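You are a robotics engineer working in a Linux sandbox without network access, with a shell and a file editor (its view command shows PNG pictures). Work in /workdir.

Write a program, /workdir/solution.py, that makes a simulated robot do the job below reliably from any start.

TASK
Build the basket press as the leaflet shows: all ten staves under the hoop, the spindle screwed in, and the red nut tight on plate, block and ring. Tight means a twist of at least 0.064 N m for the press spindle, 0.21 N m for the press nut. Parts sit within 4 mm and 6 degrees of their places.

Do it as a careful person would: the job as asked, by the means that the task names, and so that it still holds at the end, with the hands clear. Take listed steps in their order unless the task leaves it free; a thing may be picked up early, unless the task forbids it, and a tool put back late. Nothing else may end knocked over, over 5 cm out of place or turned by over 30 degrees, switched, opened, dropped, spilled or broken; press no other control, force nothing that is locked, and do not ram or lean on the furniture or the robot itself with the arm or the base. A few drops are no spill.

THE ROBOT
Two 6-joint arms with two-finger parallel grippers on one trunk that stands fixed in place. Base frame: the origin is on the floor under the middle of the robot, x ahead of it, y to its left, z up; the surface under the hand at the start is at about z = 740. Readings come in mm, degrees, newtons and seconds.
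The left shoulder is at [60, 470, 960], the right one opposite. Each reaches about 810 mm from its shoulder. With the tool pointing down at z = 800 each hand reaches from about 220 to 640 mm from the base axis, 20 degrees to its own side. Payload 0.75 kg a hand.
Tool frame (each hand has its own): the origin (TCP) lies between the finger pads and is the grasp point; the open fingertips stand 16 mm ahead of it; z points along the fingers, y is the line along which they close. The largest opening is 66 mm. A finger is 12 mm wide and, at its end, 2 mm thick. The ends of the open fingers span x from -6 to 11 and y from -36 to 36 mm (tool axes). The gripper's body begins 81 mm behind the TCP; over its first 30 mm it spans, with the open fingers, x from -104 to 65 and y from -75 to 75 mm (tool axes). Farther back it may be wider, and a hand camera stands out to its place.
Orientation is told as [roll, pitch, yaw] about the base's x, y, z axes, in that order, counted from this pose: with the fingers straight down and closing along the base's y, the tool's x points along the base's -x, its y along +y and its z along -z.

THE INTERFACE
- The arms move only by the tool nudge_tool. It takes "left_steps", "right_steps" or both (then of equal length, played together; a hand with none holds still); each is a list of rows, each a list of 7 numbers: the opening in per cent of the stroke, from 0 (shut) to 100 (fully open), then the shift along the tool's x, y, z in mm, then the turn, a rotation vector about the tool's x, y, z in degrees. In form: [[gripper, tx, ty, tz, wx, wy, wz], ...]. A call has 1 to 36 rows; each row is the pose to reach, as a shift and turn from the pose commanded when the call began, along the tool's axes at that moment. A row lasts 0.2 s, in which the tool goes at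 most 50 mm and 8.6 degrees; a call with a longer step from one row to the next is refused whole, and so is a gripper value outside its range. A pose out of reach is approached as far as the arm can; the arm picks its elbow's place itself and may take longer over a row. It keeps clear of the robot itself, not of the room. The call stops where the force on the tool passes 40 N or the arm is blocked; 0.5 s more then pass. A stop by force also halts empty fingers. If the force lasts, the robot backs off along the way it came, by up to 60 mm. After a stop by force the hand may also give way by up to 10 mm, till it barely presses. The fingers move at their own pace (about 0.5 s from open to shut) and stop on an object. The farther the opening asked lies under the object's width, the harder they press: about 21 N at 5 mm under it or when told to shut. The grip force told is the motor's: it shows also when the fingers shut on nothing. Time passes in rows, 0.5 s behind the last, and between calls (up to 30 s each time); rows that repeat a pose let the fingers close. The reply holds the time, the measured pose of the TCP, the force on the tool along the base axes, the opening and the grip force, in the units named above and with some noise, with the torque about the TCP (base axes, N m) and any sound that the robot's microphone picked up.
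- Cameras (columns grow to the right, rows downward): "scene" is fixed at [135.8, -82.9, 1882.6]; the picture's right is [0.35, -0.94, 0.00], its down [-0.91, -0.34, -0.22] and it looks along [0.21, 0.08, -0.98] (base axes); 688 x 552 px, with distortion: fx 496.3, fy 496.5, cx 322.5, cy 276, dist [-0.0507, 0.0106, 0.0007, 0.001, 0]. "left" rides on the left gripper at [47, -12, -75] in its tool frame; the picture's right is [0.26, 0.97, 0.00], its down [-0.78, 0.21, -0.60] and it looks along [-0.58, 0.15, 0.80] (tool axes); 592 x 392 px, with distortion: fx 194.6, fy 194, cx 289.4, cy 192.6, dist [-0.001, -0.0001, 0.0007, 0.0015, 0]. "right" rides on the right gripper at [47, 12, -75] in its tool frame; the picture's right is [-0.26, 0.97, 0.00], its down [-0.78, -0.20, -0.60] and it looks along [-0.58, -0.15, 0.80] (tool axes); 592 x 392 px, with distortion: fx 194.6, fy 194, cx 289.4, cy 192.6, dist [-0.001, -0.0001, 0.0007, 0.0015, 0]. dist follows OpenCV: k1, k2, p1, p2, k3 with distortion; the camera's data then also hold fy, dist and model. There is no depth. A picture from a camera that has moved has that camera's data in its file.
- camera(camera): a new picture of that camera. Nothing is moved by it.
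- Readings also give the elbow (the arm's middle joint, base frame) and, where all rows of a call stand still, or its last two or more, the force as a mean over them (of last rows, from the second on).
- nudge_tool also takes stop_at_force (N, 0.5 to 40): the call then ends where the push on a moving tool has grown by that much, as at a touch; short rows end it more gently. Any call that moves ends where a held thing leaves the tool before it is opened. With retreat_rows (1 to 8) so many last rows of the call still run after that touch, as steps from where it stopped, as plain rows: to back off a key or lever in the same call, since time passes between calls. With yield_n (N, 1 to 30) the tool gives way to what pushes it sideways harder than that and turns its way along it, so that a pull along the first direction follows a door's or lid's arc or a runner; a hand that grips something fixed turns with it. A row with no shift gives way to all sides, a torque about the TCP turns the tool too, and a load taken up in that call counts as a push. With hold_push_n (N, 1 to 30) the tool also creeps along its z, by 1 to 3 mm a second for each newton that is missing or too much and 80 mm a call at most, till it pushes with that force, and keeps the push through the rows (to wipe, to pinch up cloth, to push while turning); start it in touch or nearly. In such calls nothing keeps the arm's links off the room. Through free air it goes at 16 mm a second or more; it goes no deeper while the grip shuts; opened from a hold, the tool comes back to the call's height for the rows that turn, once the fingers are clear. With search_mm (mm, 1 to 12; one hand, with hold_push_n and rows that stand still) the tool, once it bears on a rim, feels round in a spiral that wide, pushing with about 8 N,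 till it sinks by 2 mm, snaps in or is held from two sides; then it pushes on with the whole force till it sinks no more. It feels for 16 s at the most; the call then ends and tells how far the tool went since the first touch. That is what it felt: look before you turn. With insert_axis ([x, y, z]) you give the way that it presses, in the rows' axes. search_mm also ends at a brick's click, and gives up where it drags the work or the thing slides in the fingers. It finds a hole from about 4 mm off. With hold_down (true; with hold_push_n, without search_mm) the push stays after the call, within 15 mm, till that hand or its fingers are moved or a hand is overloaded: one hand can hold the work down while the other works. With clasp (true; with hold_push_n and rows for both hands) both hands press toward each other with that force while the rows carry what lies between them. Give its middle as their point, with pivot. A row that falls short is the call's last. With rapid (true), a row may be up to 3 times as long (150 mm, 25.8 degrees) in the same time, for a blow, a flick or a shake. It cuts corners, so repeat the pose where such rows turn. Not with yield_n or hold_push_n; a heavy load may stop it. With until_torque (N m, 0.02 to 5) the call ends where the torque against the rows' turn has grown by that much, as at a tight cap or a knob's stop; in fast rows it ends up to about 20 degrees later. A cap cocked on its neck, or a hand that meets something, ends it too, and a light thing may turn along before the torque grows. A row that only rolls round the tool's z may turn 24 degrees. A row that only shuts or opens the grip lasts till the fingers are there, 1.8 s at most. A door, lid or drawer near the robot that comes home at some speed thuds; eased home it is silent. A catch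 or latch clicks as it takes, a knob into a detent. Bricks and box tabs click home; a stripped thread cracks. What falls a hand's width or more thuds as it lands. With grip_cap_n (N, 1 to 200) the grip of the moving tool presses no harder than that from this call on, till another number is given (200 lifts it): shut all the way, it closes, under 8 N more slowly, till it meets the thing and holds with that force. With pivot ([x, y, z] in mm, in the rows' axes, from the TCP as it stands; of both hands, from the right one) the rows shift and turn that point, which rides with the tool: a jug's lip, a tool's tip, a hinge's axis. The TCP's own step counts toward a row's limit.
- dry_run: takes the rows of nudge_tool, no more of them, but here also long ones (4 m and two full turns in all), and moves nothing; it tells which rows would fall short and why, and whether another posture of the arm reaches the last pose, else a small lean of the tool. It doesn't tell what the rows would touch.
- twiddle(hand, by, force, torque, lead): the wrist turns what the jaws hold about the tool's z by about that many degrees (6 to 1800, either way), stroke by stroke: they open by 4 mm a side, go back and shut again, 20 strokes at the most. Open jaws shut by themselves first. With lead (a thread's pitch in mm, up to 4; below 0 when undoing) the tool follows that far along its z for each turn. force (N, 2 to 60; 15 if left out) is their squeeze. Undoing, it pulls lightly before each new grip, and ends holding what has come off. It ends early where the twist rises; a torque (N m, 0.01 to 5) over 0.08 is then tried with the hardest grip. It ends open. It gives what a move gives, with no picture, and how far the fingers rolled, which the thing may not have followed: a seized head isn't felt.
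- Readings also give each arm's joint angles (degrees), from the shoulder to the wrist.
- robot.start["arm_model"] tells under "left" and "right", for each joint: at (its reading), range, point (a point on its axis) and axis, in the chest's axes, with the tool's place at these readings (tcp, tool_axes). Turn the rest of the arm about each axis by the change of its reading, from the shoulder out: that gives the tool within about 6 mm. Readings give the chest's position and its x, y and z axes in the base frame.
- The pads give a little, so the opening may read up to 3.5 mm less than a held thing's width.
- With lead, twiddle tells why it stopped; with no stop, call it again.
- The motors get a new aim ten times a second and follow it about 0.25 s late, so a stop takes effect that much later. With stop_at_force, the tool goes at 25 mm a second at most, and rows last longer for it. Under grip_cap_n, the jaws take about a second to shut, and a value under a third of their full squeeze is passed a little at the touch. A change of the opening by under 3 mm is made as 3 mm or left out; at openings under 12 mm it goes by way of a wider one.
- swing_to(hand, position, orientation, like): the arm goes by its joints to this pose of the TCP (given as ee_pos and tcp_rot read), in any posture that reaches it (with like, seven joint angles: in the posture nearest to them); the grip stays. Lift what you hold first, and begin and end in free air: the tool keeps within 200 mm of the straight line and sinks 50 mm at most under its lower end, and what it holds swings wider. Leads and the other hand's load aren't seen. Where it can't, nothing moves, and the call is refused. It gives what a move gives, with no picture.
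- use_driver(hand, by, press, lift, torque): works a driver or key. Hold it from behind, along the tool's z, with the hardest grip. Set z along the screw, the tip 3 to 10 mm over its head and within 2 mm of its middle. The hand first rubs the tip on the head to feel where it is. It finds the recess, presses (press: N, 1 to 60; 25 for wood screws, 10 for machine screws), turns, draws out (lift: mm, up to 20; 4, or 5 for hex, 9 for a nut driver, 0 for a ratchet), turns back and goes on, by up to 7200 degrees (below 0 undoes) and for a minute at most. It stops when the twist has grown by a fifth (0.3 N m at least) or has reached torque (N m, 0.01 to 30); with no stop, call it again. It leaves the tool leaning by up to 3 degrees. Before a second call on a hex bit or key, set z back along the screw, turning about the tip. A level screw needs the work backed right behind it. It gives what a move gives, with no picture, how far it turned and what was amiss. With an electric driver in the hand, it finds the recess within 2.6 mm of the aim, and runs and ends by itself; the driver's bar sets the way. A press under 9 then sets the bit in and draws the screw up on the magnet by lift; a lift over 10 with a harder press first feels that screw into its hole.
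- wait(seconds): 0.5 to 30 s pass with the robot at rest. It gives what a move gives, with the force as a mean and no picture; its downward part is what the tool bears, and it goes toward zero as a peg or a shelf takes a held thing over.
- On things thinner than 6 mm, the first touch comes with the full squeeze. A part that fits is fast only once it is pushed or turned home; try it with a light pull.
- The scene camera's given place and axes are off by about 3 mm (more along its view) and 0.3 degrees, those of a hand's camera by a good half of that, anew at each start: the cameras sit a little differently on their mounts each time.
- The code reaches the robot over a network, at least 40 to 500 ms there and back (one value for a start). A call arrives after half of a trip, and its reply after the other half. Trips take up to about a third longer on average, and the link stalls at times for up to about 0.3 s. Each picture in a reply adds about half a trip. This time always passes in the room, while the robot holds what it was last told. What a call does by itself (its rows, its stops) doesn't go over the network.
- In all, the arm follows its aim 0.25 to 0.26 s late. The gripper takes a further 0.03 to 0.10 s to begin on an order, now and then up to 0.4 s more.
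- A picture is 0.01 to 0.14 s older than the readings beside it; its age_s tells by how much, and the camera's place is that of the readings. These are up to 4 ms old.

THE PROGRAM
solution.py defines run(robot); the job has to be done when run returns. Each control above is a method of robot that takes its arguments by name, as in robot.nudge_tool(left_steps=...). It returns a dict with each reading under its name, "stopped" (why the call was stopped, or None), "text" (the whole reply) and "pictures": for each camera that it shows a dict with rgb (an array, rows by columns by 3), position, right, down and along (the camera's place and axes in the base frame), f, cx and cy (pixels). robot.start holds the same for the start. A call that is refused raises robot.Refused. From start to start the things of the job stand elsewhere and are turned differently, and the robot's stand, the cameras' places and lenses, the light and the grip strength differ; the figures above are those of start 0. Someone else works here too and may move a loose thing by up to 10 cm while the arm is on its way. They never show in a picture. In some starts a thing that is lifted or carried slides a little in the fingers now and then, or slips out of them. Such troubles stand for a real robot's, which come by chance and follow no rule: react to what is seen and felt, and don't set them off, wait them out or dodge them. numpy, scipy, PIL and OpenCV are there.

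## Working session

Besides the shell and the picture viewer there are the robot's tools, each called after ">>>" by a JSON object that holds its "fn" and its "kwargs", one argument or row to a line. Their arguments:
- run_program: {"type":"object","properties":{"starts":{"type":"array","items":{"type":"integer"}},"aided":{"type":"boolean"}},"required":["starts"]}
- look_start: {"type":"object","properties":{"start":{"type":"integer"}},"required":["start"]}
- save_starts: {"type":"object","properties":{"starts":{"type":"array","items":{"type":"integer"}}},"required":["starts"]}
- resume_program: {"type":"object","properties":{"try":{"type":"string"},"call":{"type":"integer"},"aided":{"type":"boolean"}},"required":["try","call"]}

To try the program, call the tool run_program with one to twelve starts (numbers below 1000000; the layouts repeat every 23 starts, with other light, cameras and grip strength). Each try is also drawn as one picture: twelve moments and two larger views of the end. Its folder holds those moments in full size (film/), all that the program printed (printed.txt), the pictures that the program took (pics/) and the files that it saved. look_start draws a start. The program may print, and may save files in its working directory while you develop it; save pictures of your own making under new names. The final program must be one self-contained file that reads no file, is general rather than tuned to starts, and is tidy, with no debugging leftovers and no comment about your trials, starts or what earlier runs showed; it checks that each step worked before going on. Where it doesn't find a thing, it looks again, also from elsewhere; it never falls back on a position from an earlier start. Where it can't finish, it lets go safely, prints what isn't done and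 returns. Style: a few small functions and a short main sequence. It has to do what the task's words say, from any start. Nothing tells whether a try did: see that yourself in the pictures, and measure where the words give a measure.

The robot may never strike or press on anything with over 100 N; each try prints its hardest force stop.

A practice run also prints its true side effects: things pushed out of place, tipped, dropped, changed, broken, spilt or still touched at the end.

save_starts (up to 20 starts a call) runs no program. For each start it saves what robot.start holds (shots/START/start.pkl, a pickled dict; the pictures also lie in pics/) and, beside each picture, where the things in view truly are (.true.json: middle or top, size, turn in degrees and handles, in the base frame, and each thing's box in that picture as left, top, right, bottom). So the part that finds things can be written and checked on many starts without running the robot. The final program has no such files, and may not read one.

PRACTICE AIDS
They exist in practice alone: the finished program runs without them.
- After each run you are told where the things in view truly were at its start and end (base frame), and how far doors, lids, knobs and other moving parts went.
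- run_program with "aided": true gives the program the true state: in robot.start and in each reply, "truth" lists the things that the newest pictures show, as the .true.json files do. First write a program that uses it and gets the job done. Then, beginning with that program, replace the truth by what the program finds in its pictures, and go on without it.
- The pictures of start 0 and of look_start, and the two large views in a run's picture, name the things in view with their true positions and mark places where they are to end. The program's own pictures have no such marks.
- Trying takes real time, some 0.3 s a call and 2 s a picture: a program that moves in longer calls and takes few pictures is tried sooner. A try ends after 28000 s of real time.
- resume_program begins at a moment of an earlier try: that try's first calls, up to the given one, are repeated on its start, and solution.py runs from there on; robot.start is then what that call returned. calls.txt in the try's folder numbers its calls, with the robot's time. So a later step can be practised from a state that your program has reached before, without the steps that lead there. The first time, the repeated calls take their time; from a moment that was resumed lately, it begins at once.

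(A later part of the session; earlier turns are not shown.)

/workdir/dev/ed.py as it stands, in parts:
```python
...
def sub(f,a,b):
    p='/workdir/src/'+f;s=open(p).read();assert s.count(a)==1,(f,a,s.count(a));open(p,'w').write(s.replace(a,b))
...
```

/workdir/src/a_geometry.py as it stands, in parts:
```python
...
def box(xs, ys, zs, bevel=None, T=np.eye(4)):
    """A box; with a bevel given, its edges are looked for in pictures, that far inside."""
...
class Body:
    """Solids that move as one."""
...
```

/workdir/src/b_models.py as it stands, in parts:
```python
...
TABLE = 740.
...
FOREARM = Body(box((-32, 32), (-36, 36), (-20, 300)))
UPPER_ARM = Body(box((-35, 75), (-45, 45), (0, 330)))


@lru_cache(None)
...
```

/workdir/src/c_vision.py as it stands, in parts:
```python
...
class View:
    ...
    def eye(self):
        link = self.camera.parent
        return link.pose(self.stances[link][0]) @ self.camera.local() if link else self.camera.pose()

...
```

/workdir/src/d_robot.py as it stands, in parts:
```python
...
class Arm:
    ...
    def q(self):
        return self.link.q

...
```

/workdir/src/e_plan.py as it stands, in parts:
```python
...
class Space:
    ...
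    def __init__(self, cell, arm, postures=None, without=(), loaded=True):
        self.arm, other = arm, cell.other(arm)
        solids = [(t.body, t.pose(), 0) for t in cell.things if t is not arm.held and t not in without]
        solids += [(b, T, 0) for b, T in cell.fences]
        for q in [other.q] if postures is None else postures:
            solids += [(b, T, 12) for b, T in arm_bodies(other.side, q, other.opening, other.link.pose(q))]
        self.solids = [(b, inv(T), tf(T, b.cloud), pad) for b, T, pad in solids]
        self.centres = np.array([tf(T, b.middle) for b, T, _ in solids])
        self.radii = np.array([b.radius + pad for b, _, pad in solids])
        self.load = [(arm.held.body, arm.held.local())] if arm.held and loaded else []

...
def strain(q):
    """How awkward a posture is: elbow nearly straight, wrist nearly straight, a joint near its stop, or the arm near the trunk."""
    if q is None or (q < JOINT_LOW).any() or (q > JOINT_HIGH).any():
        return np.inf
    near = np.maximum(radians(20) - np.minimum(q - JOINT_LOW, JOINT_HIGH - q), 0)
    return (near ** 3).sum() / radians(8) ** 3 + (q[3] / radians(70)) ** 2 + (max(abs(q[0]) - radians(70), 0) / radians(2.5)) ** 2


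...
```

```bash
cd /workdir; cat src/c_vision.py
```

```text
# ---------------------------------------------------------------- what is known, and how well

NOWHERE = flat(5000, 0, TABLE)

# How far things may be off: mm along x, y, z, and degrees about them.
ON_TABLE, IN_HAND = (2.5, 2.5, .1, .05, .05, 2), (1.2, .3, 1.2, .5, 1.5, .5)
IN_SEAT = defaultdict(lambda: (.4, .4, .1, .2, .2, .3), stave=(.3, .3, .1, .8, .3, .4), hoop=(2, 2, .1, .2, .2, .3))


def adjoint(T):
    """Turns a small motion given in the frame T into one about the base's origin."""
    R = T[:3, :3]
    return np.block([[R, np.cross(T[:3, 3], R.T).T], [np.zeros((3, 3)), R]])


class Belief:
    """Mean and covariance of all the small errors."""

    def __init__(self):
        self.x, self.P = np.zeros(0), np.zeros((0, 0))

    def add(self, size):
        self.x, self.P = np.pad(self.x, (0, size)), np.pad(self.P, (0, size))
        return np.arange(len(self.x) - size, len(self.x))

    def fade(self, index, sigma, keep=0.):
        """Keeps only that share of what was known of these errors."""
        factor = np.ones(len(self.x))
        factor[index] = keep
        self.x, self.P = self.x * factor, self.P * np.outer(factor, factor)
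        self.loosen(index, np.sqrt(1 - keep ** 2) * sigma)

    def loosen(self, index, sigma):
        self.P = self.P.copy()
        self.P[index, index] += np.square(sigma)


class Frame:
    """A pose that is known up to a small error, alone or riding on a parent."""

    def __init__(self, belief):
        self.belief, self.index = belief, belief.add(6)
        self.parent = self.pivot = self.rest = None

    def put(self, T, sigma, parent=None, pivot=None):
        """Sets the pose within the parent; sigma (mm, degrees) counts in the frame pivot."""
        self.parent, self.pivot = parent, T if pivot is None else pivot
        self.rest = inv(self.pivot) @ T
        self.belief.fade(self.index, np.r_[sigma[:3], radians(sigma[3:])])

    def local(self):
        return self.pivot @ twist(self.belief.x[self.index]) @ self.rest

    def pose(self):
        return self.parent.pose() @ self.local() if self.parent else self.local()

    def motion(self):
        """How this frame moves with each error."""
        M = self.parent.motion() if self.parent else np.zeros((6, len(self.belief.x)))
        M[:, self.index] += adjoint(self.pose() @ inv(self.rest))
        return M


class Thing(Frame):
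    """Something on the table, in a hand, or standing by its depth in a parent thing."""

    def __init__(self, belief, kind):
        super().__init__(belief)
        self.kind, self.body, self.depth = kind, BODIES[kind], 0.
        self.grip = self.lost_at = None

    def middle(self):
        return tf(self.pose(), self.body.middle)

    def upright(self):
        return abs(self.pose()[2, 2]) > .98

    def loosen(self, scale):
        """Allows for its having moved a little in the ways that its support lets it."""
        sigma = IN_HAND if isinstance(self.parent, Linkage) else IN_SEAT[self.kind] if self.parent else ON_TABLE
        self.belief.loosen(self.index, scale * np.r_[sigma[:3], radians(sigma[3:])])


class Linkage:
    """Where a hand truly is: joints have offsets, bend under load and have play."""
    SIGMA = radians([.4, .5, .6, 1.2, 2, 1.5, .2, .3, 8, 8, 25, .4, .4, .4])
    STRAY = np.r_[.5, .5, .5, radians([.25, .25, .3])]

    def __init__(self, belief, side, q):
        self.belief, self.side, self.q = belief, side, q
        self.index, self.stray = belief.add(14), belief.add(6)
        belief.fade(self.index, self.SIGMA)
        belief.fade(self.stray, self.STRAY)

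    def note(self, q):
        self.belief.fade(self.stray, self.STRAY, np.exp(-norm(q - self.q) / .8))
        self.q = q

    def loosen(self, scale):
        """Allows for the hand having moved within the wrist's play."""
        self.belief.loosen(self.stray, scale * self.STRAY)

    def doubt(self, q):
        """How unsure the hand's place is at these readings."""
        A = (jacobian(self.side, q) * np.c_[[1, 1, 1, 100, 100, 100]]) @ self.basis(q)
        return np.trace(A @ self.belief.P[np.ix_(self.index, self.index)] @ A.T) ** .5

    def basis(self, q):
        load = gravity_load(self.side, q)
        return np.c_[np.eye(6), np.diag(load)[:, 1:], np.diag(np.tanh(load / [1, 1, 1, .01, .01, .004]))[:, 3:]]

    def pose(self, q=None):
        q, x = self.q if q is None else q, self.belief.x
        wrist = pose(p=(0, 0, -HAND_LENGTH))
        return fk(self.side, q + self.basis(q) @ x[self.index]) @ wrist @ twist(x[self.stray]) @ inv(wrist)

    def motion(self):
        M = np.zeros((6, len(self.belief.x)))
        M[:, self.index] = jacobian(self.side, self.q, np.zeros(3)) @ self.basis(self.q)
        M[:, self.stray] = adjoint(self.pose() @ pose(p=(0, 0, -HAND_LENGTH)))
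        return M

    def solve(self, T):
        """The joint readings at which the tool truly stands at T, or None."""
        q = ik(self.side, T @ inv(self.pose()) @ fk(self.side, self.q))
        q = ik(self.side, T) if q is None else q
        for _ in range(2):
            if q is not None:
                q = ik(self.side, T @ inv(self.pose(q)) @ fk(self.side, q))
        return q if q is not None and (q > JOINT_LOW).all() and (q < JOINT_HIGH).all() else None

    def nearest(self, T):
        """As solve, but at the edge of the reach it lets the tool lean a little."""
        def miss(q):
            off = inv(T) @ self.pose(q)
            return np.r_[off[:3, 3], 30 * rotvec(off[:3, :3])]

        if (q := self.solve(T)) is not None:
            return q
        fit = least_squares(miss, self.q.clip(JOINT_LOW, JOINT_HIGH), bounds=(JOINT_LOW, JOINT_HIGH))
        return fit.x if norm(fit.fun) < 3 else None


# ---------------------------------------------------------------- pictures

def camera_pose(picture):
    axes = np.array([picture['right'], picture['down'], picture['along']]).T
    return pose(Rotation.from_matrix(axes).as_matrix(), picture['position'])


Fit = namedtuple('Fit', 'share count surprise uv normal offset found owner eye')


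class View:
    """One picture, with the frame of its camera, the things about, and each arm's joints and opening."""

    def __init__(self, picture, camera, things, stances):
        self.picture, self.camera, self.things, self.stances = picture, camera, things, stances
        self.last, self.tag = None, picture.get('tag', ('s', 0))  #dbg
        self.image = cv2.GaussianBlur(picture['rgb'].astype(np.float32), (0, 0), .6)

    def eye(self):
        link = self.camera.parent
        return link.pose(self.stances[link][0]) @ self.camera.local() if link else self.camera.pose()

    def occluders(self):
        found = [(thing.body, thing.pose(), thing) for thing in self.things]
        for link, (q, opening) in self.stances.items():
            bodies = arm_bodies(link.side, q, opening, link.pose(q))
            found += [(body, T, link) for body, T in bodies[:1 if link is self.camera.parent else None]]
        return found

    def project(self, points, C):
        p, local = self.picture, tf(inv(C), points)
        x, y = (np.where(local[..., 2] > 1, local[..., i] / np.maximum(local[..., 2], 1), 9) for i in (0, 1))
        k1, k2, p1, p2, _ = p['dist']
        r = np.minimum(x * x + y * y, 4)
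        radial = 1 + k1 * r + k2 * r * r
        return np.stack([p['f'] * (x * radial + 2 * p1 * x * y + p2 * (r + 2 * x * x)) + p['cx'],
                         p['fy'] * (y * radial + p1 * (r + 2 * y * y) + 2 * p2 * x * y) + p['cy']], -1)

    def rays(self, uv):
        """The directions, in the camera's frame, in which these pixels look."""
        p = self.picture
        lens = np.array([[p['f'], 0, p['cx']], [0, p['fy'], p['cy']], [0, 0, 1]])
        return np.c_[cv2.undistortPoints(uv[:, None], lens, np.array(p['dist']))[:, 0], np.ones(len(uv))]

    def inside(self, uv, margin=3):
        return ((uv > margin) & (uv < np.array(self.image.shape[1::-1]) - 1 - margin)).all(-1)

    def sample(self, uv, image=None):
        maps = uv.reshape(len(uv), -1, 2).astype(np.float32)
        image = self.image if image is None else image
        return cv2.remap(image, maps, None, cv2.INTER_CUBIC, borderMode=cv2.BORDER_REPLICATE).reshape(*uv.shape[:-1], -1)

    def pieces(self, body, T, C, length=7):
        """Short pieces of the edges that the body doesn't hide itself: three points each, in its frame."""
        eye, out = tf(inv(T), C[:3, 3]), [np.zeros((0, 3, 3))]
        for line in (line for solid in body.solids for line in solid.edges(eye)):
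            line = np.linspace(*line, 13) if len(line) == 2 else line
            uv = self.project(tf(T, line), C)
            shown = self.inside(uv, -60)
            run = np.cumsum([0, *norm(np.diff(uv, axis=0), axis=1) * (shown[1:] & shown[:-1])])
            if run[-1] > 2:
                n = int(np.clip(run[-1] / length + .5, 1, 60))
                at = (np.arange(n)[:, None] + .5) / n * run[-1] + np.array([-.28, 0, .28]) * min(run[-1] / n, 10)
                out.append(np.stack([np.interp(at, run, line[:, i]) for i in range(3)], -1))
        out = np.vstack(out)
        return out[~np.any([s.hides(eye, out[:, 1], -.6) for s in body.solids], axis=0)]

    def in_sight(self, points, C, screens):
        eye, seen = C[:3, 3], self.inside(self.project(points, C))
        for body, T, owner in screens:
            ray, to = points - eye, tf(T, body.middle) - eye
            along = (ray @ to / (ray * ray).sum(1)).clip(0, 1)
            near = seen & (norm(along[:, None] * ray - to, axis=1) < body.radius + 2)
            if near.any():
                pad = .8 if isinstance(owner, Linkage) else -.3
                hidden = [s.hides(tf(inv(T), eye), tf(inv(T), points[near]), pad) for s in body.solids]
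                seen[near] = ~np.any(hidden, axis=0)
        return seen

    def visible(self, thing, C, screens):
        """The middles and the pixels of the thing's pieces that nothing hides."""
        T = thing.pose()
        points = tf(T, self.pieces(thing.body, T, C))
        uv = self.project(points, C)
        length = norm(uv[:, 2] - uv[:, 0], axis=1)
        keep = self.in_sight(points[:, 1], C, [s for s in screens if s[2] is not thing]) & (length < 10)
        return points[keep, 1], uv[keep]

    def edgelets(self, things):
        """Pixels, normals, sensitivity to every error, scale (px per mm) and owner of the visible pieces."""
        C, moved, screens, out = self.camera.pose(), self.camera.motion(), self.occluders(), []
        for k, thing in enumerate(things):
            middle, uv = self.visible(thing, C, screens)
            normal = (uv[:, 2] - uv[:, 0])[:, ::-1] * [1, -1]
            normal /= norm(normal, axis=1, keepdims=True)
            pull = ((self.project(middle[:, None] + .01 * np.eye(3), C) - uv[:, 1:2]) * normal[:, None]).sum(2) / .01
            H = np.c_[pull, np.cross(middle, pull)] @ (thing.motion() - moved)
            out.append((uv, normal, H, norm(pull, axis=1), np.full(len(uv), k)))
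        return [np.concatenate(column) for column in zip(*out)]

    def contrast(self, uv, normal, reach):
        """Offsets across each piece, and the colour step there as a multiple of the least that counts."""
        s = np.arange(-reach - .5, reach + .6, .5)
        colour = self.sample(uv[:, :, None] + s[:, None] * normal[:, None, None]).mean(1)
        return s[1:-1], norm(colour[:, 2:] - colour[:, :-2], axis=2) / (3 + .025 * colour[:, 1:-1].mean(2))

    def search(self, uv, normal, A, rng):
        """The errors, in units of sigma, under which the most pieces fall on edges."""
        power, V = np.linalg.eigh(A.T @ A / len(A))
        wide = power > max([.06, *power[-9:-8]])
        if not wide.any():
            return np.zeros(A.shape[1])
        B, V = A @ V[:, wide], V[:, wide].T
        reach = int(np.clip(3.5 * np.percentile(norm(B, axis=1), 90), 3, 40))
        step = self.contrast(uv, normal, reach)[1]
        step = step / (step + 2.5)
        step = (step - cv2.blur(step, (17, 1))).astype(np.float32)
        rows, pixel = np.arange(len(A)), 1 / np.sqrt(power[wide])
        swarm = np.r_[np.zeros((1, len(V))), rng.normal(size=(2500, len(V))) * 1.3]
        for blur, kept in ((1.2, 60), (1, 30), (.7, 15), (.4, 8), (.2, 1)):
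            at = np.rint(2 * (swarm @ B.T + reach)).astype(int).clip(0, 4 * reach)
            score = cv2.GaussianBlur(step, (11, 1), 2 * blur)[rows, at].sum(1) - .2 * (swarm ** 2).sum(1)
            best = swarm[np.argsort(-score)[:kept]]
            jitter = np.minimum(pixel * 1.2 * blur, .5)
            swarm = np.r_[best, best[rng.integers(kept, size=700)] + rng.normal(size=(700, len(V))) * jitter]
        return best[0] @ V

    def peaks(self, uv, normal):
        """For each piece the offset and strength of the nearest edge."""
        s, step = self.contrast(uv, normal, 3)
        before, here, after = step[:, :-2], step[:, 1:-1], step[:, 2:]
        merit = np.where((here >= before) & (here > after), np.sqrt(here) * np.exp(-s[1:-1] ** 2 / 3), 0)
        rows, i = np.arange(len(uv)), merit.argmax(1)
        a, b, c = before[rows, i], here[rows, i], after[rows, i]
        return s[i + 1] + (.25 * (c - a) / np.maximum(2 * b - a - c, 1e-6)).clip(-.3, .3), b * (merit[rows, i] > 0)

    def fit(self, things, least=.5, commit=True):
        """Fits the things' edges. Returns the share of them found, and learns from them if that is enough."""
        link = self.camera.parent
        if link is None:
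            return self.adjust(things, least, commit)
        now = link.q
        link.note(self.stances[link][0])
        share = self.adjust(things, least, commit)
        link.note(now)
        return share

    def adjust(self, things, least, commit):
        belief = self.camera.belief
        self.last = None  #dbg
        start, rng = belief.x, np.random.default_rng(0)
        uv, normal, H, scale, owner = self.edgelets(things)
        if len(uv) < 6:
            return None
        used = np.flatnonzero(abs(H).max(0) > 1e-6)
        values, vectors = np.linalg.eigh(belief.P[np.ix_(used, used)] * np.outer(*[abs(H[:, used]).max(0)] * 2))
        vectors, values = vectors[:, values > 1e-6], values[values > 1e-6]
        root = belief.P[:, used] @ (abs(H[:, used]).max(0)[:, None] * vectors / np.sqrt(values))
        z = self.search(uv, normal, H @ root, rng)
        for _ in range(3):
            belief.x = start + root @ z
            uv, normal, H, scale, owner = self.edgelets(things)
            if len(uv) < 6:
                belief.x = start
                return None
            offset, strength = self.peaks(uv, normal)
            A, left, spread = H @ root, offset, np.hypot(.3, .2 * scale)
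            wanted = offset + A @ z
            for _ in range(4):
                weight = strength ** 2 / (strength ** 2 + 3) / (1 + (left / (1.5 * spread)) ** 2) ** 2 / (1.5 * spread) ** 2
                information = np.eye(len(z)) + A.T @ (weight[:, None] * A)
                z = np.linalg.solve(information, A.T @ (weight * wanted))
                left = wanted - A @ z
        found = (strength > 1) & (abs(left) < 2 * spread)
        self.last = Fit(found.mean(), found.sum(), norm(z), uv[:, 1], normal, offset, found, owner, self.camera.pose())
        belief.x = start
        if found.mean() >= least and commit:
            belief.x = start + root @ z
            belief.P = belief.P - root @ (np.eye(len(z)) - np.linalg.inv(information)) @ root.T
        return found.mean()


def fit_all(views, things, least=.5):
    """Fits the things in several pictures, the clearest first. Returns the share of their edges found."""
    if len(views) > 2:
        trials = [(view.last.count * share ** 3, view) for view in views if (share := view.fit(things, commit=False))]
        views = [view for _, view in sorted(trials, key=lambda trial: -trial[0])]
    found = [view.last.found for view in views if view.fit(things, least) is not None]
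    return sum(map(sum, found)) / (sum(map(len, found)) + 5)


def refit(views, things, loose):
    """As fit_all, but takes the loose frames to have moved where that explains clearly more edges."""
    belief, best = things[0].belief, (-1,)
    x, P = belief.x, belief.P
    tried = []  #dbg
    for scale in (0, 2, 5) if loose else (0,):
        belief.x, belief.P = x, P
        for frame in loose:
            frame.loosen(scale)
        share = fit_all(views, things)
        tried.append('%.2f' % share)  #dbg
        if share > best[0] + .08:
            best = share, belief.x, belief.P
            tried[-1] += '*'  #dbg
        if best[0] > (.55 if scale else .72):
            break
    share, belief.x, belief.P = best
    say('    fit', things[0].kind, len(things), *tried, *[v.last and '%s%d:%.2f/%d' % (v.tag[0][0], v.tag[1], v.last.share, len(v.last.found)) for v in views])  #dbg
    return share


def guess(views, thing, places, enough=.72):
    """Tries the thing at each place (the arguments of put) and leaves it at the first of those that fit best.

    Returns the share of its edges found there.
    """
    belief, best = thing.belief, (-1, (NOWHERE, ON_TABLE), thing.belief.x, thing.belief.P)
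    x, P = best[2:]
    tried = []  #dbg
    for place in places:
        belief.x, belief.P = x, P
        thing.put(*place)
        share = fit_all(views, [thing])
        tried.append('%.2f' % share + '*' * int(share > best[0] + .05))  #dbg
        if share > best[0] + .05:
            best = share, place, belief.x, belief.P
        if share > enough:
            break
    thing.put(*best[1])
    belief.x, belief.P = best[2:]
    say('    guess', thing.kind, *tried)  #dbg
    return best[0]
```

```bash
cd /workdir; cat dev/build.py dev/lib.py dev/tail.py dev/x_slip.py dev/ed.py dev/o.py; ls dev; ls runs | tail -30
```

```text
"build.py [final | RUN CALL] ; env EXTRA=file appended"
import glob,sys,re,os
def source(final=False,resume=None):
    s='\n\n'.join(open(f).read() for f in sorted(glob.glob('/workdir/src/*.py')))
    if final: return ''.join(l for l in s.splitlines(True) if not l.rstrip().endswith('#dbg'))
    s+=open('/workdir/dev/tail.py').read().replace('RESUME = None','RESUME = %r'%(resume,))
    return s+('\n\n'+open(os.environ['EXTRA']).read() if os.environ.get('EXTRA') else '')
if __name__=='__main__':
    a=sys.argv[1:]
    s=source(a==['final'],(a[0],int(a[1])) if len(a)==2 else None);compile(s,'solution.py','exec')
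    open('/workdir/solution.py','w').write(s);print(len(s.splitlines()),'lines')
import glob,sys,pickle,json
for f in sorted(glob.glob('/workdir/src/*.py')): exec(compile(open(f).read(),f,'exec'),globals())
exec(compile(open('/workdir/dev/tail.py').read(),'/workdir/dev/tail.py','exec'),globals())
np.set_printoptions(suppress=True,linewidth=200,precision=2)
from sheet import sheet
def paint(rgb,polys,scale=3,box=None,gamma=.7,dots=None):
    im=((rgb/255.)**gamma*255).astype(np.uint8);x0,y0,x1,y1=box or (0,0,im.shape[1],im.shape[0])
    im=cv2.resize(im[y0:y1,x0:x1],None,fx=scale,fy=scale,interpolation=cv2.INTER_CUBIC)
    f=lambda uv:(((np.clip(uv,-3000,3000)-[x0,y0]+.5)*scale-.5)*16).astype(np.int32)
    for c,ls in polys:
        for uv in ls: cv2.polylines(im,[f(uv)],False,c,1,cv2.LINE_AA,4)
    for c,ps in dots or []:
        for p in f(np.array(ps).reshape(-1,2)): cv2.circle(im,(int(p[0]),int(p[1])),14,c,-1,cv2.LINE_AA,4)
    return im


# ================================================================ development only
import pickle, sys, types, time, os, traceback
np.set_printoptions(suppress=True, linewidth=200, precision=1)
RESUME = None
OUT, LOG = [], []


def say(*a):
    if not OUT:
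        OUT.append(open('o.txt', 'w'))
    print('%4d' % LOG[0].n if LOG else '', *a, file=OUT[0], flush=True)


def err(A, B):
    E = inv(B) @ A
    return np.r_[E[:3, 3], np.degrees(rotvec(E[:3, :3]))]


def now(cell):
    return 't=%.0f cpu=%.0f' % (cell.robot.time, time.process_time())


def truth(cell, thing):
    name = dict(ring='thrust', holder='spindle', rack='stave holder', stave='oak').get(thing.kind, thing.kind)
    c = tf(thing.pose(), thing.body.middle)
    found = [t for t in cell.robot.truth if name in t['name']]
    if not found:
        return ''
    t = min(found, key=lambda t: norm(t['centre'] - c))
    return 'TRUE %s yaw %.0f tilt %s (mine %s)' % (np.array(t['centre']), t['yaw'], t['tilt'], c - t['centre'])


def describe(p):
    if p.arm is None:
        return 'NONE'
    R = p.grip.tool
    text = '%s%.0f/w%.0f/t%.0f/z%.0f' % (p.arm.side[0].upper(), p.cost, p.grip.width, np.degrees(np.arctan2(-R[2, 0], -R[2, 2])), R[2, 3])
    return text + ('/d%d' % p.give.choice[1] if p.give and p.give.choice else '')


def register():
    module = sys.modules['prog'] = types.ModuleType('prog')
    for k, v in list(globals().items()):
        if isinstance(v, type) and v.__module__.split('.')[0] not in ('scipy', 'numpy', 'itertools', 'functools', 'collections', 'contextlib'):
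            v.__module__ = 'prog'
            setattr(module, k, v)


def mark(cell, undone=None):
    if undone is not None:
        cell.undone = undone
    robot, cell.robot = cell.robot, None
    register()
    pickle.dump(cell, open('ck%04d.pkl' % robot.n, 'wb'))
    cell.robot = robot
    robot.save()
    return now(cell)


def resumed(cell, undone):
    if RESUME:
        register()
        robot, cell = cell.robot, pickle.load(open('/workdir/runs/%s/ck%04d.pkl' % RESUME, 'rb'))
        cell.robot, robot.n, undone = robot, RESUME[1], cell.undone
        for thing in cell.things:
            thing.body = BODIES[thing.kind]
        for arm in cell.arms:
            if arm.held and not getattr(arm.held, 'grip', None):
                arm.held.grip = cell.failed_grips[-1]
        cell.mended = not cell.work
    return cell, undone


class Log:
    def __init__(s, robot):
        s.robot, s.start, s.Refused, s.n, s.time, s.truth = robot, dict(robot.start), robot.Refused, 0, 0, []
        if RESUME:
            s.start = pickle.load(open('/workdir/runs/%s/start.pkl' % RESUME[0], 'rb'))
        pickle.dump(s.start, open('start.pkl', 'wb'))
        s.log = []

    def __getattr__(s, name):
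        def call(**k):
            try:
                r = getattr(s.robot, name)(**k)
            except s.robot.Refused as e:
                s.log.append((s.n, name, k, {'refused': str(e)}))
                say('REFUSED', name, e)
                raise
            s.n += 1
            s.time, s.truth = r.get('time', s.time), r.get('truth') or s.truth
            for cam, p in r.get('pictures', {}).items():
                p['tag'] = (cam, s.n)
            s.log.append((s.n, name, k, {**r, 'pictures': {c: {**p, 'rgb': None} for c, p in r.get('pictures', {}).items()}}))
            odd = [l for l in r.get('text', '').split('\n') if l and not l.startswith(('left', 'right', 'time', 'chest', 'taken', 'stops so far'))]
            if odd or r.get('stopped'):
                say('  REPLY', name, r.get('stopped'), [l for l in odd if l != r.get('stopped')])
            return r
        return call

    def save(s):
        pickle.dump(s.log, open('log.pkl', 'wb'))


job = run


def run(robot):
    LOG[:] = [Log(robot)]
    try:
        job(LOG[0])
    except Exception:
        say(traceback.format_exc())
        raise
    finally:
        say('END t=%.0f cpu=%.0f' % (LOG[0].time, time.process_time()))
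        LOG[0].save()
SLIP = {'left': None, 'rng': None, 'done': [], 'P': dict(stave=.3, other=.75)}
_close_on, _nudge = close_on, Cell.nudge


def close_on(arm, grip, name):
    _close_on(arm, grip, name)
    if SLIP['rng'] is None:
        SLIP['rng'] = np.random.default_rng(int(abs(arm.q.sum()) * 1e5))
    rng, SLIP['left'] = SLIP['rng'], None
    if sys._getframe(1).f_code.co_name == 'pick' and arm.cell.work.thing.upright():
        if rng.random() < (SLIP['P']['stave'] if name == 'stave' else SLIP['P'].get(name, SLIP['P']['other']) * (name not in SLIP['done'])):
            SLIP['left'] = int(rng.integers(10, 38))


def nudge(self, side, rows):
    arm = next(a for a in self.arms if a.side == side)
    callers = [f.name for f in traceback.extract_stack()]
    if SLIP['left'] is None or not arm.held or rows[0][0] > 0 or 'lower' in callers:
        return _nudge(self, side, rows)
    if SLIP['left'] >= len(rows):
        SLIP['left'] -= len(rows)
        return _nudge(self, side, rows)
    k, SLIP['left'] = SLIP['left'], None
    SLIP['done'].append(arm.held.kind)
    rows = (rows + rows[-1:] * 4)[:min(k, 28) + 4]
    rows = rows[:-4] + [[min((arm.width + 7) / .66, 100), *r[1:]] for r in rows[-4:]] + [[0, *rows[-1][1:]]] * 3
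    reply = dict(_nudge(self, side, rows), stopped='injected slip')
    say('INJECT', arm.held.kind, arm.held.middle(), arm.width)
    return reply


Cell.nudge = nudge
import re
def sub(f,a,b):
    p='/workdir/src/'+f;s=open(p).read();assert s.count(a)==1,(f,a,s.count(a));open(p,'w').write(s.replace(a,b))
def cut(f,start,end,new):
    p='/workdir/src/'+f;s=open(p).read();i=s.index(start);j=s.index(end,i) if end else len(s);open(p,'w').write(s[:i]+new+s[j:])
"o.py RUN first last [exclude regex]: compact log"
import sys,re
run,a,b=sys.argv[1],int(sys.argv[2]),int(sys.argv[3]);ex=sys.argv[4] if len(sys.argv)>4 else 'down \\[|leave|approach'
out=[];last=None
for l in open(run if '/' in run else f'/workdir/runs/{run}/o.txt'):
    m=re.match(r'\s*(\d+) (.*)',l)
    if not m: out.append(l.rstrip());continue
    n,t=int(m[1]),m[2]
    if not a<=n<=b or re.search(ex,t): continue
    t=re.sub(r'\s+',' ',t).strip().replace('[ ','[').replace(' ]',']').replace('. ',' ').replace('.]',']').replace('-0 ','0 ').replace('TRUE ','T').replace('fit ','').replace('(mine ','m').replace('])',']')
    t=re.sub(r' t=\d+ cpu=\d+','',t);t=re.sub(r'(?<![\d.])0\.(\d\d)',r'.\1',t);t=re.sub(r' ([lrs])\d+:[.\d]+/',r' \1',t)
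    if n==last: out[-1]+=' | '+t
    else: out.append(f'{n} {t}')
    last=n
print('\n'.join(o[:330] for o in out))
B0.pkl
C0.pkl
V.pkl
V2.pkl
__pycache__
ba.py
ba2.py
ba3.py
basepos.py
body.py
build.py
crop.py
ctl.py
ctl2.py
dims.py
dims2.py
drift.py
dry.py
ed.py
exp.py
fake.py
g1.py
g2.py
g3.py
kin.py
lean.py
lean2.py
lean3.py
lib.py
lint.py
logbot.py
mont.py
mont2.py
moved.py
moves.py
o.py
places.json
rd.py
rep.py
replay.py
rob.py
sheet.py
short.py
sv.py
t1.py
t10.py
t11.py
t12.py
t13.py
t14.py
t15.py
t16.py
t17.py
t18.py
t19.py
t2.py
t20.py
t21.py
t22.py
t3.py
t4.py
t5.py
t6.py
t7.py
t8.py
t9.py
tab.py
tail.py
tilt.py
track.py
tries.py
tune.py
tune2.py
u1.py
u2.py
u3.py
u4.py
u5.py
u6.py
u7.py
u8.py
u9.py
v1.py
v2.py
vis.py
w0.py
w1.py
w2.py
w3.py
w4.py
x_body.py
x_drop.py
x_slip.py
035_start27
035_start29
035_start30
035_start32
035_start39
036_start47
036_start50
036_start54
036_start57
036_start60
036_start64
037_start24
037_start25
037_start27
037_start28
037_start29
037_start32
037_start34
037_start35
038_start29
039_start29
040_start36
040_start37
040_start38
040_start40
040_start41
040_start42
040_start43
040_start45
041_start45
```

```bash
cd /workdir; grep -h -E "REPLY|REFUSED" runs/040_start*/o.txt | sed -E 's/[0-9.]+/N/g' | cut -c1-260 | sort | uniq -c | sort -rn | head -20; grep -h -E "REPLY|REFUSED" runs/040_start45/o.txt | head -4 | cut -c1-600; cat dev/body.py | head -40
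```

```text
     13  N   REPLY nudge_tool None ['heard: thud']
      4   N REFUSED nudge_tool row N steps farther than a row can; nothing moved
      3  N REFUSED nudge_tool row N steps farther than a row can; nothing moved
      1  N   REPLY nudge_tool stopped in row N (right hand): the held thing left the tool; the commanded pose is now the measured one []
      1  N   REPLY nudge_tool stopped in row N (left hand): the force on the tool passed its limit at N N (the readings are from after the stop); the commanded pose is now the measured one []
      1   N   REPLY nudge_tool None ['heard: thud']
  28 REFUSED nudge_tool row 1 steps farther than a row can; nothing moved
  56 REFUSED nudge_tool row 1 steps farther than a row can; nothing moved
  82 REFUSED nudge_tool row 1 steps farther than a row can; nothing moved
 108 REFUSED nudge_tool row 1 steps farther than a row can; nothing moved
from lib import *
import re
np.set_printoptions(suppress=True,precision=0,linewidth=200)
seen=set()
for f in sorted(glob.glob('/workdir/runs/0[34]*/log.pkl')):
    log=pickle.load(open(f,'rb'))
    for n,name,k,r in log:
        t=r.get('text','')
        if name=='nudge_tool' and 'out of reach' in t:
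            s='left' if 'left_steps' in k else 'right';why=re.search(r'row \d+: ([^;]*)',t)[1]
            q=radians(np.delete(r[s+'_joint angles'],2))*JOINT_SIGN[s];key=(f,why,tuple(np.round(q*3)))
            if key in seen: continue
            seen.add(key)
            out=[]
            for b,T in arm_bodies(s,q,r[s+'_gripper_width']):
                c=tf(T,b.cloud);out.append(c[c[:,0].argmin()])
            print(f.split('/')[-2],n,s[0],why[:40],np.degrees(q),*out[:3])
```

```bash
cd /workdir; cp -r src /tmp/src_bak_6; cat > /tmp/e1.py <<'EOF'
import sys; sys.path.insert(0,'/workdir/dev')
from ed import *
sub('b_models.py',"UPPER_ARM = Body(box((-35, 75), (-45, 45), (0, 330)))\n","UPPER_ARM = Body(box((-35, 75), (-45, 45), (0, 330)))\nSTAND = Body(box((0, 178), (-600, 600), (TABLE, 838))), np.eye(4)\n")
sub('e_plan.py',"solids += [(b, T, 0) for b, T in cell.fences]","solids += [(b, T, 0) for b, T in [STAND, *cell.fences]]")
sub('e_plan.py','''"""How awkward a posture is: elbow nearly straight, wrist nearly straight, a joint near its stop, or the arm near the trunk."""''','''"""How awkward a posture is: elbow or wrist nearly straight, a joint near its stop, or the forearm twisted."""''')
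sub('e_plan.py'," + (q[3] / radians(70)) ** 2 + (max(abs(q[0]) - radians(70), 0) / radians(2.5)) ** 2"," + (q[3] / radians(70)) ** 2")
EOF
python3 /tmp/e1.py; grep -h "find " runs/040_start37/o.txt runs/040_start38/o.txt | cut -c1-200; python3 dev/o.py 040_start37 20 70 | head -20; sed -n 1,60p dev/dry.py
```

```text
  22   find base [(0.67, [538.0, 38.0]), (0.68, [558.0, 22.0]), (0.68, [560.0, 50.0]), (0.67, [530.0, 14.0])]
  22   find leaflet [(0.85, [698.0, 56.0])]
  22   find rack [(0.61, [584.0, 292.0]), (0.61, [572.0, 314.0]), (0.48, [572.0, 270.0]), (0.45, [576.0, 340.0])]
  22   find hoop [(0.82, [508.0, -168.0])]
  22   find plate [(0.6, [370.0, 68.0]), (0.22, [518.0, -166.0]), (0.19, [494.0, -158.0]), (0.18, [506.0, -188.0])]
  24   find nut [(0.58, [338.0, 220.0]), (0.32, [690.0, 86.0]), (0.14, [644.0, -10.0]), (0.46, [542.0, 516.0])]
  30   find holder [(0.76, [540.0, -310.0]), (0.26, [712.0, -240.0]), (0.29, [378.0, 62.0]), (0.16, [398.0, -294.0])]
  30   find block [(0.62, [710.0, -236.0]), (0.28, [388.0, 70.0]), (0.26, [400.0, -294.0]), (0.42, [684.0, -236.0])]
  30   find ring [(0.62, [396.0, -292.0]), (0.45, [552.0, 536.0]), (0.38, [340.0, 222.0]), (0.25, [380.0, 68.0])]
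  50   find plate [(0.59, [370.0, 74.0]), (0.22, [518.0, -164.0]), (0.23, [494.0, -156.0]), (0.19, [506.0, -186.0])]
  52   find nut [(0.57, [346.0, 220.0]), (0.3, [692.0, 82.0]), (0.29, [696.0, -48.0]), (0.24, [666.0, 30.0])]
  75   find base [(0.67, [532.0, 46.0]), (0.68, [544.0, 24.0]), (0.66, [558.0, 46.0]), (0.68, [518.0, 24.0])]
  75   find leaflet [(0.78, [698.0, 58.0]), (0.76, [700.0, 32.0]), (0.77, [698.0, 84.0]), (0.77, [700.0, 6.0])]
  75   find rack [(0.6, [586.0, 296.0]), (0.6, [564.0, 284.0]), (0.6, [568.0, 314.0]), (0.45, [576.0, 338.0])]
  75   find hoop [(0.84, [508.0, -168.0])]
  75   find plate [(0.61, [370.0, 68.0]), (0.25, [516.0, -174.0]), (0.15, [504.0, -152.0]), (0.1, [530.0, -152.0])]
  75   find nut [(0.58, [338.0, 220.0]), (0.34, [692.0, 86.0]), (0.26, [664.0, 16.0]), (0.36, [544.0, 518.0])]
  80   find holder [(0.78, [538.0, -310.0]), (0.23, [680.0, 340.0]), (0.25, [656.0, 348.0]), (0.31, [512.0, 528.0])]
  80   find block [(0.57, [706.0, -230.0]), (0.34, [688.0, -248.0]), (0.19, [388.0, -12.0]), (0.28, [732.0, -232.0])]
  83   find ring [(0.58, [398.0, -294.0]), (0.35, [338.0, 222.0]), (0.36, [550.0, 536.0]), (0.34, [618.0, 516.0])]
 106   find nut [(0.61, [344.0, 220.0]), (0.3, [688.0, 80.0]), (0.3, [688.0, -12.0]), (0.32, [664.0, 18.0])]
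  21   find base [(0.66, [542.0, -58.0]), (0.8, [530.0, -80.0]), (0.74, [558.0, -78.0]), (0.79, [516.0, -58.0])]
  21   find leaflet [(0.85, [708.0, -72.0])]
  21   find rack [(0.79, [578.0, 156.0]), (0.79, [584.0, 182.0]), (0.79, [556.0, 144.0]), (0.61, [606.0, 194.0])]
  21   find hoop [(0.86, [394.0, -464.0])]
  21   find plate [(0.58, [370.0, -32.0]), (0.27, [396.0, -476.0]), (0.15, [384.0, -454.0]), (0.3, [652.0, 84.0])]
  23   find nut [(0.67, [342.0, 130.0]), (0.27, [550.0, 30.0]), (0.23, [618.0, 22.0]), (0.52, [548.0, 414.0])]
  23   find holder [(0.86, [582.0, -410.0])]
  23   find block [(0.55, [612.0, -264.0]), (0.37, [636.0, -272.0]), (0.29, [536.0, -334.0]), (0.23, [614.0, 16.0])]
  26   find ring [(0.7, [538.0, -330.0]), (0.52, [558.0, 422.0]), (0.37, [610.0, 428.0]), (0.48, [476.0, 422.0])]
  61   find base [(0.79, [534.0, -76.0]), (0.79, [550.0, -56.0]), (0.79, [558.0, -84.0]), (0.79, [524.0, -52.0])]
  61   find leaflet [(0.73, [710.0, -68.0]), (0.72, [710.0, -94.0]), (0.73, [710.0, -42.0]), (0.72, [710.0, -120.0])]
  61   find rack [(0.8, [580.0, 162.0]), (0.62, [584.0, 188.0]), (0.8, [558.0, 150.0]), (0.62, [606.0, 200.0])]
  61   find hoop [(0.88, [394.0, -462.0])]
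  61   find plate [(0.63, [370.0, -32.0]), (0.23, [396.0, -466.0]), (0.27, [648.0, 88.0]), (0.16, [384.0, -488.0])]
  61   find nut [(0.66, [338.0, 128.0]), (0.22, [622.0, 26.0]), (0.46, [548.0, 414.0]), (0.37, [556.0, 32.0])]
  61   find holder [(0.87, [586.0, -406.0])]
  61   find block [(0.58, [612.0, -268.0]), (0.31, [630.0, -250.0]), (0.29, [630.0, -286.0]), (0.26, [596.0, -248.0])]
  63   find ring [(0.65, [538.0, -332.0]), (0.47, [556.0, 424.0]), (0.29, [612.0, 428.0]), (0.39, [476.0, 416.0])]
 929   find hoop [(0.43, [436.0, -384.0]), (0.29, [424.0, -406.0]), (0.34, [458.0, -396.0]), (0.23, [448.0, -362.0])]
 954   find hoop [(0.48, [436.0, -384.0]), (0.31, [424.0, -406.0]), (0.34, [454.0, -402.0]), (0.23, [448.0, -362.0])]
 997   find hoop [(0.46, [436.0, -382.0]), (0.32, [424.0, -404.0]), (0.34, [454.0, -400.0]), (0.25, [454.0, -364.0])]
1022   find hoop [(0.46, [436.0, -384.0]), (0.31, [424.0, -406.0]), (0.4, [454.0, -402.0]), (0.28, [448.0, -362.0])]
1064   find hoop [(0.44, [442.0, -384.0]), (0.29, [424.0, -402.0]), (0.25, [424.0, -366.0]), (0.28, [450.0, -408.0])]
1086   find hoop [(0.49, [436.0, -384.0]), (0.3, [424.0, -406.0]), (0.26, [448.0, -362.0]), (0.36, [454.0, -402.0])]
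1129   find hoop [(0.42, [444.0, -382.0]), (0.37, [426.0, -400.0]), (0.35, [422.0, -370.0]), (0.34, [452.0, -406.0])]
1154   find hoop [(0.46, [436.0, -384.0]), (0.29, [424.0, -406.0]), (0.26, [448.0, -362.0]), (0.35, [458.0, -396.0])]
1197   find hoop [(0.43, [444.0, -386.0]), (0.29, [422.0, -398.0]), (0.29, [424.0, -370.0]), (0.27, [452.0, -362.0])]
1219   find hoop [(0.49, [436.0, -384.0]), (0.26, [424.0, -406.0]), (0.48, [454.0, -402.0]), (0.24, [448.0, -362.0])]
22 find base [(.67, [538.0, 38.0], (.68, [558.0, 22.0], (.68, [560.0, 50.0], (.67, [530.0, 14.0]] | find leaflet [(.85, [698.0, 56.0]] | find rack [(.61, [584.0, 292.0], (.61, [572.0, 314.0], (.48, [572.0, 270.0], (.45, [576.0, 340.0]] | find hoop [(.82, [508.0, -168.0]] | find plate [(0.6, [370.0, 68.0], (.22, [518.0, -166.0], 
24 plate 1 .49* .50 .53 l73 | find nut [(.58, [338.0, 220.0], (.32, [690.0, 86.0], (.14, [644.0, -10.0], (.46, [542.0, 516.0]]
27 nut 1 .49* .49 .44 l34
30 nut 1 .45* .45 .17 l36 | find holder [(.76, [540.0, -310.0], (.26, [712.0, -240.0], (.29, [378.0, 62.0], (.16, [398.0, -294.0]] | find block [(.62, [710.0, -236.0], (.28, [388.0, 70.0], (.26, [400.0, -294.0], (.42, [684.0, -236.0]] | find ring [(.62, [396.0, -292.0], (.45, [552.0, 536.0], (.38, [340.0, 222.0], (.25, [380.0, 6
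50 find plate [(.59, [370.0, 74.0], (.22, [518.0, -164.0], (.23, [494.0, -156.0], (.19, [506.0, -186.0]]
52 plate 1 .53* .52 .51 l72 | find nut [(.57, [346.0, 220.0], (0.3, [692.0, 82.0], (.29, [696.0, -48.0], (.24, [666.0, 30.0]]
55 nut 1 .44* .46 .46 l34 | TROUBLE not found: nut
"whole job on the kinematic stand-in, with perfect vision: dry.py starts"
import lib,os,time,io
from lib import *
from fake import Fake
from sv import load
os.makedirs('/tmp/fake',exist_ok=True)
WIDTH=lambda:0
class Bot(Fake):
    def nudge_tool(s,until_torque=None,**k):
        r=super().nudge_tool(**k);s.strokes=getattr(s,'strokes',0)+bool(until_torque)
        return r
def one(n):
    d=f'/tmp/fake/{n}';os.makedirs(d,exist_ok=True);os.chdir(d);lib.OUT.clear();bot=Bot(n)
    sys.modules['lib']=lib
    P=json.load(open('/workdir/dev/places.json'))[str(n)]
    def find(cell,thing,views): thing.put(flat(*P[thing.kind][:2],740,P[thing.kind][2]),ON_TABLE);return True
    lib.find=find;lib.print=lambda *a,**k:print(*a,**k) if k or a[0].startswith(('Trouble','Not done')) else None;lib.guess=lambda v,t,places,*a:(t.put(*next(iter(places))),1.)[1];lib.refit=lambda *a:1.;lib.mark=lambda *a:''
    def close_on(arm,grip,name): bot.hold=lambda h:grip.width-1 if h==arm.side else bot.w[h];arm.grip(0);bot.hold=lambda h:bot.w[h] if any(a.side==h and (a.held or name=='spindle' and a.cell.undone_[0].startswith('screwing')) for a in arm.cell.arms) or bot.fresh(h) else 0.
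    bot.hold=lambda h:0.
    def close_on(arm,grip,name):
        arm.grip(0);bot.w[arm.side]=arm.width=grip.width-1;bot.hold=lambda h:bot.w[h]
    lib.close_on=close_on
    st=lib.start_thread0=getattr(lib,'start_thread0',lib.start_thread)
    def start_thread(cell,arm,seat,angle,*a):
        st(cell,arm,seat,angle,*a);arm.line(seat.pose(0,angle-seat.sweep)@inv(arm.held.local()));return True
    lib.start_thread=start_thread
    sn=lib.screw_nut0=getattr(lib,'screw_nut0',lib.screw_nut);pw=lib.pw0=getattr(lib,'pw0',lib.push_wing)
    def screw_nut(cell,nut): bot.hold=lambda h:0.;sn(cell,nut)
    lib.screw_nut=screw_nut
    lib.push_wing=lambda crank,nut,*b:pw(crank,nut,*b) or height_of(crank.arm.cell,nut)<NUT_HOME+.1
    t=time.time();lib.run(bot)
    L=open('o.txt').read().split('\n')
    print(n,'calls',bot.n,'cpu %.0f'%(time.time()-t),' '.join(re.sub(r' t=.*','',l[5:]).replace('plan ','').replace(' to seat','').replace('stave ','').replace('POCKET ','#').replace('/d0','').replace('/w10','').replace('/w28','e') for l in [re.sub(r'/z\d+| to \[(\d+)\S* +(-?\d+).*\]',lambda m:'>%s,%s'%m.groups() if m[1] else '',l) for l in L] if l[5:].startswith(('plan','TROUBLE','strokes','crank','POCKET'))),flush=True)
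import re
for n in map(int,sys.argv[1:]):
    try: one(n)
    except Exception: traceback.print_exc()
```

```bash
cd /workdir; grep -h -E "find " runs/03[4-9]_start*/o.txt runs/040_start*/o.txt | python3 -c "
import sys,re,collections
d=collections.defaultdict(list)
for l in sys.stdin:
    k=l.split()[2]; t=eval(l[l.index('['):])
    s=sorted([x[0] for x in t],reverse=True)
    d[k].append((s[0],s[1] if len(s)>1 else None))
for k,v in d.items(): print(k,' '.join('%s/%s'%(('%.2f'%a)[1:],'-' if b is None else ('%.2f'%b)[1:]) for a,b in sorted(v,key=lambda x:x[0])[:12]),'| max2',max(b or 0 for a,b in v))
"; cat dev/places.json | head -c 600
```

```text
base .63/.63 .68/.68 .68/.68 .74/.73 .74/.73 .74/.74 .75/.75 .75/.74 .75/.75 .75/.75 .75/.74 .76/.75 | max2 0.79
leaflet .61/.60 .62/.62 .73/.73 .73/.72 .76/.76 .77/.77 .77/.77 .78/.77 .78/.78 .78/.78 .80/.80 .81/- | max2 0.8
rack .60/.60 .61/.61 .66/.52 .66/.66 .66/.66 .66/.65 .67/.66 .67/.67 .74/.73 .75/.75 .75/.74 .77/.76 | max2 0.8
hoop .42/.37 .43/.34 .43/.29 .44/.29 .46/.34 .46/.40 .46/.35 .48/.34 .49/.36 .49/.48 .79/.61 .79/.78 | max2 0.8
plate .56/.22 .58/.25 .58/.27 .58/.30 .59/.19 .59/.59 .59/.23 .60/.23 .60/.22 .61/.25 .62/.28 .62/.27 | max2 0.69
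nut .55/.43 .56/.41 .57/.30 .58/.46 .58/.36 .58/.30 .59/.39 .60/.43 .60/.57 .60/.47 .61/.43 .61/.34 | max2 0.62
holder .68/.38 .71/.42 .74/.31 .76/.25 .76/.27 .76/.29 .77/.21 .78/.31 .80/- .80/.34 .82/- .82/- | max2 0.42
block .55/.37 .56/.32 .57/.34 .58/.39 .58/.31 .60/.32 .61/.35 .61/.33 .61/.52 .62/.33 .62/.38 .62/.39 | max2 0.67
ring .54/.42 .58/.45 .58/.36 .59/.34 .60/.50 .61/.40 .61/.45 .61/.40 .62/.45 .65/.47 .66/.45 .66/.44 | max2 0.56
stave .28/.26 .33/.31 .36/.35 .37/.27 .37/.35 .47/.46 | max2 0.46
spindle .34/.27 .38/.30 | max2 0.3
{"0": {"hoop": [598.0, -126.0, -1.3089969389957472], "plate": [739.0, -366.0, -1.3962634015954636], "block": [306.0, -347.0, -1.7278759594743862], "ring": [333.0, -151.0, -2.652900463031381], "holder": [482.0, -315.0, -0.039303209721832336], "nut": [407.0, 50.0, 0.8552113334772216], "rack": [443.2, 256.0, -1.5882496193148399], "base": [543.1430591316242, 35.507636180423404, 0.004976708639193633], "leaflet": [704.7149539584659, 45.03769922871686, 0.03436492306507117]}, "1": {"hoop": [346.0, 71.0, 2.9845130209103035], "plate": [565.0, -136.0, 1.8849555921538759], "block": [615.0, -381.0, -1.6231
```

```bash
cd /workdir; ls runs/040_start37/pics | sed -n 1,30p | tr '\n' ' '; python3 - <<'EOF'
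import cv2,glob,numpy as np
fs=[f for f in sorted(glob.glob('/workdir/runs/040_start37/pics/*left.png'))]
print([f.split('/')[-1] for f in fs[:12]])
ims=[cv2.imread(f) for f in fs[5:9]]
cv2.imwrite('/tmp/a.png',np.vstack([np.hstack(ims[:2]),np.hstack(ims[2:])]))
EOF
```

```text
000_left.json 000_left.png 000_right.json 000_right.png 000_scene.json 000_scene.png 005_scene.json 005_scene.png 007_left.json 007_left.png 010_left.json 010_left.png 013_left.json 013_left.png 015_left.json 015_left.png 019_right.json 019_right.png 021_right.json 021_right.png 024_right.json 024_right.png 026_right.json 026_right.png 031_left.json 031_left.png 035_left.json 035_left.png 039_left.json 039_left.png ['000_left.png', '007_left.png', '010_left.png', '013_left.png', '015_left.png', '031_left.png', '035_left.png', '039_left.png', '044_left.png', '047_left.png', '049_left.png', '052_left.png']
```

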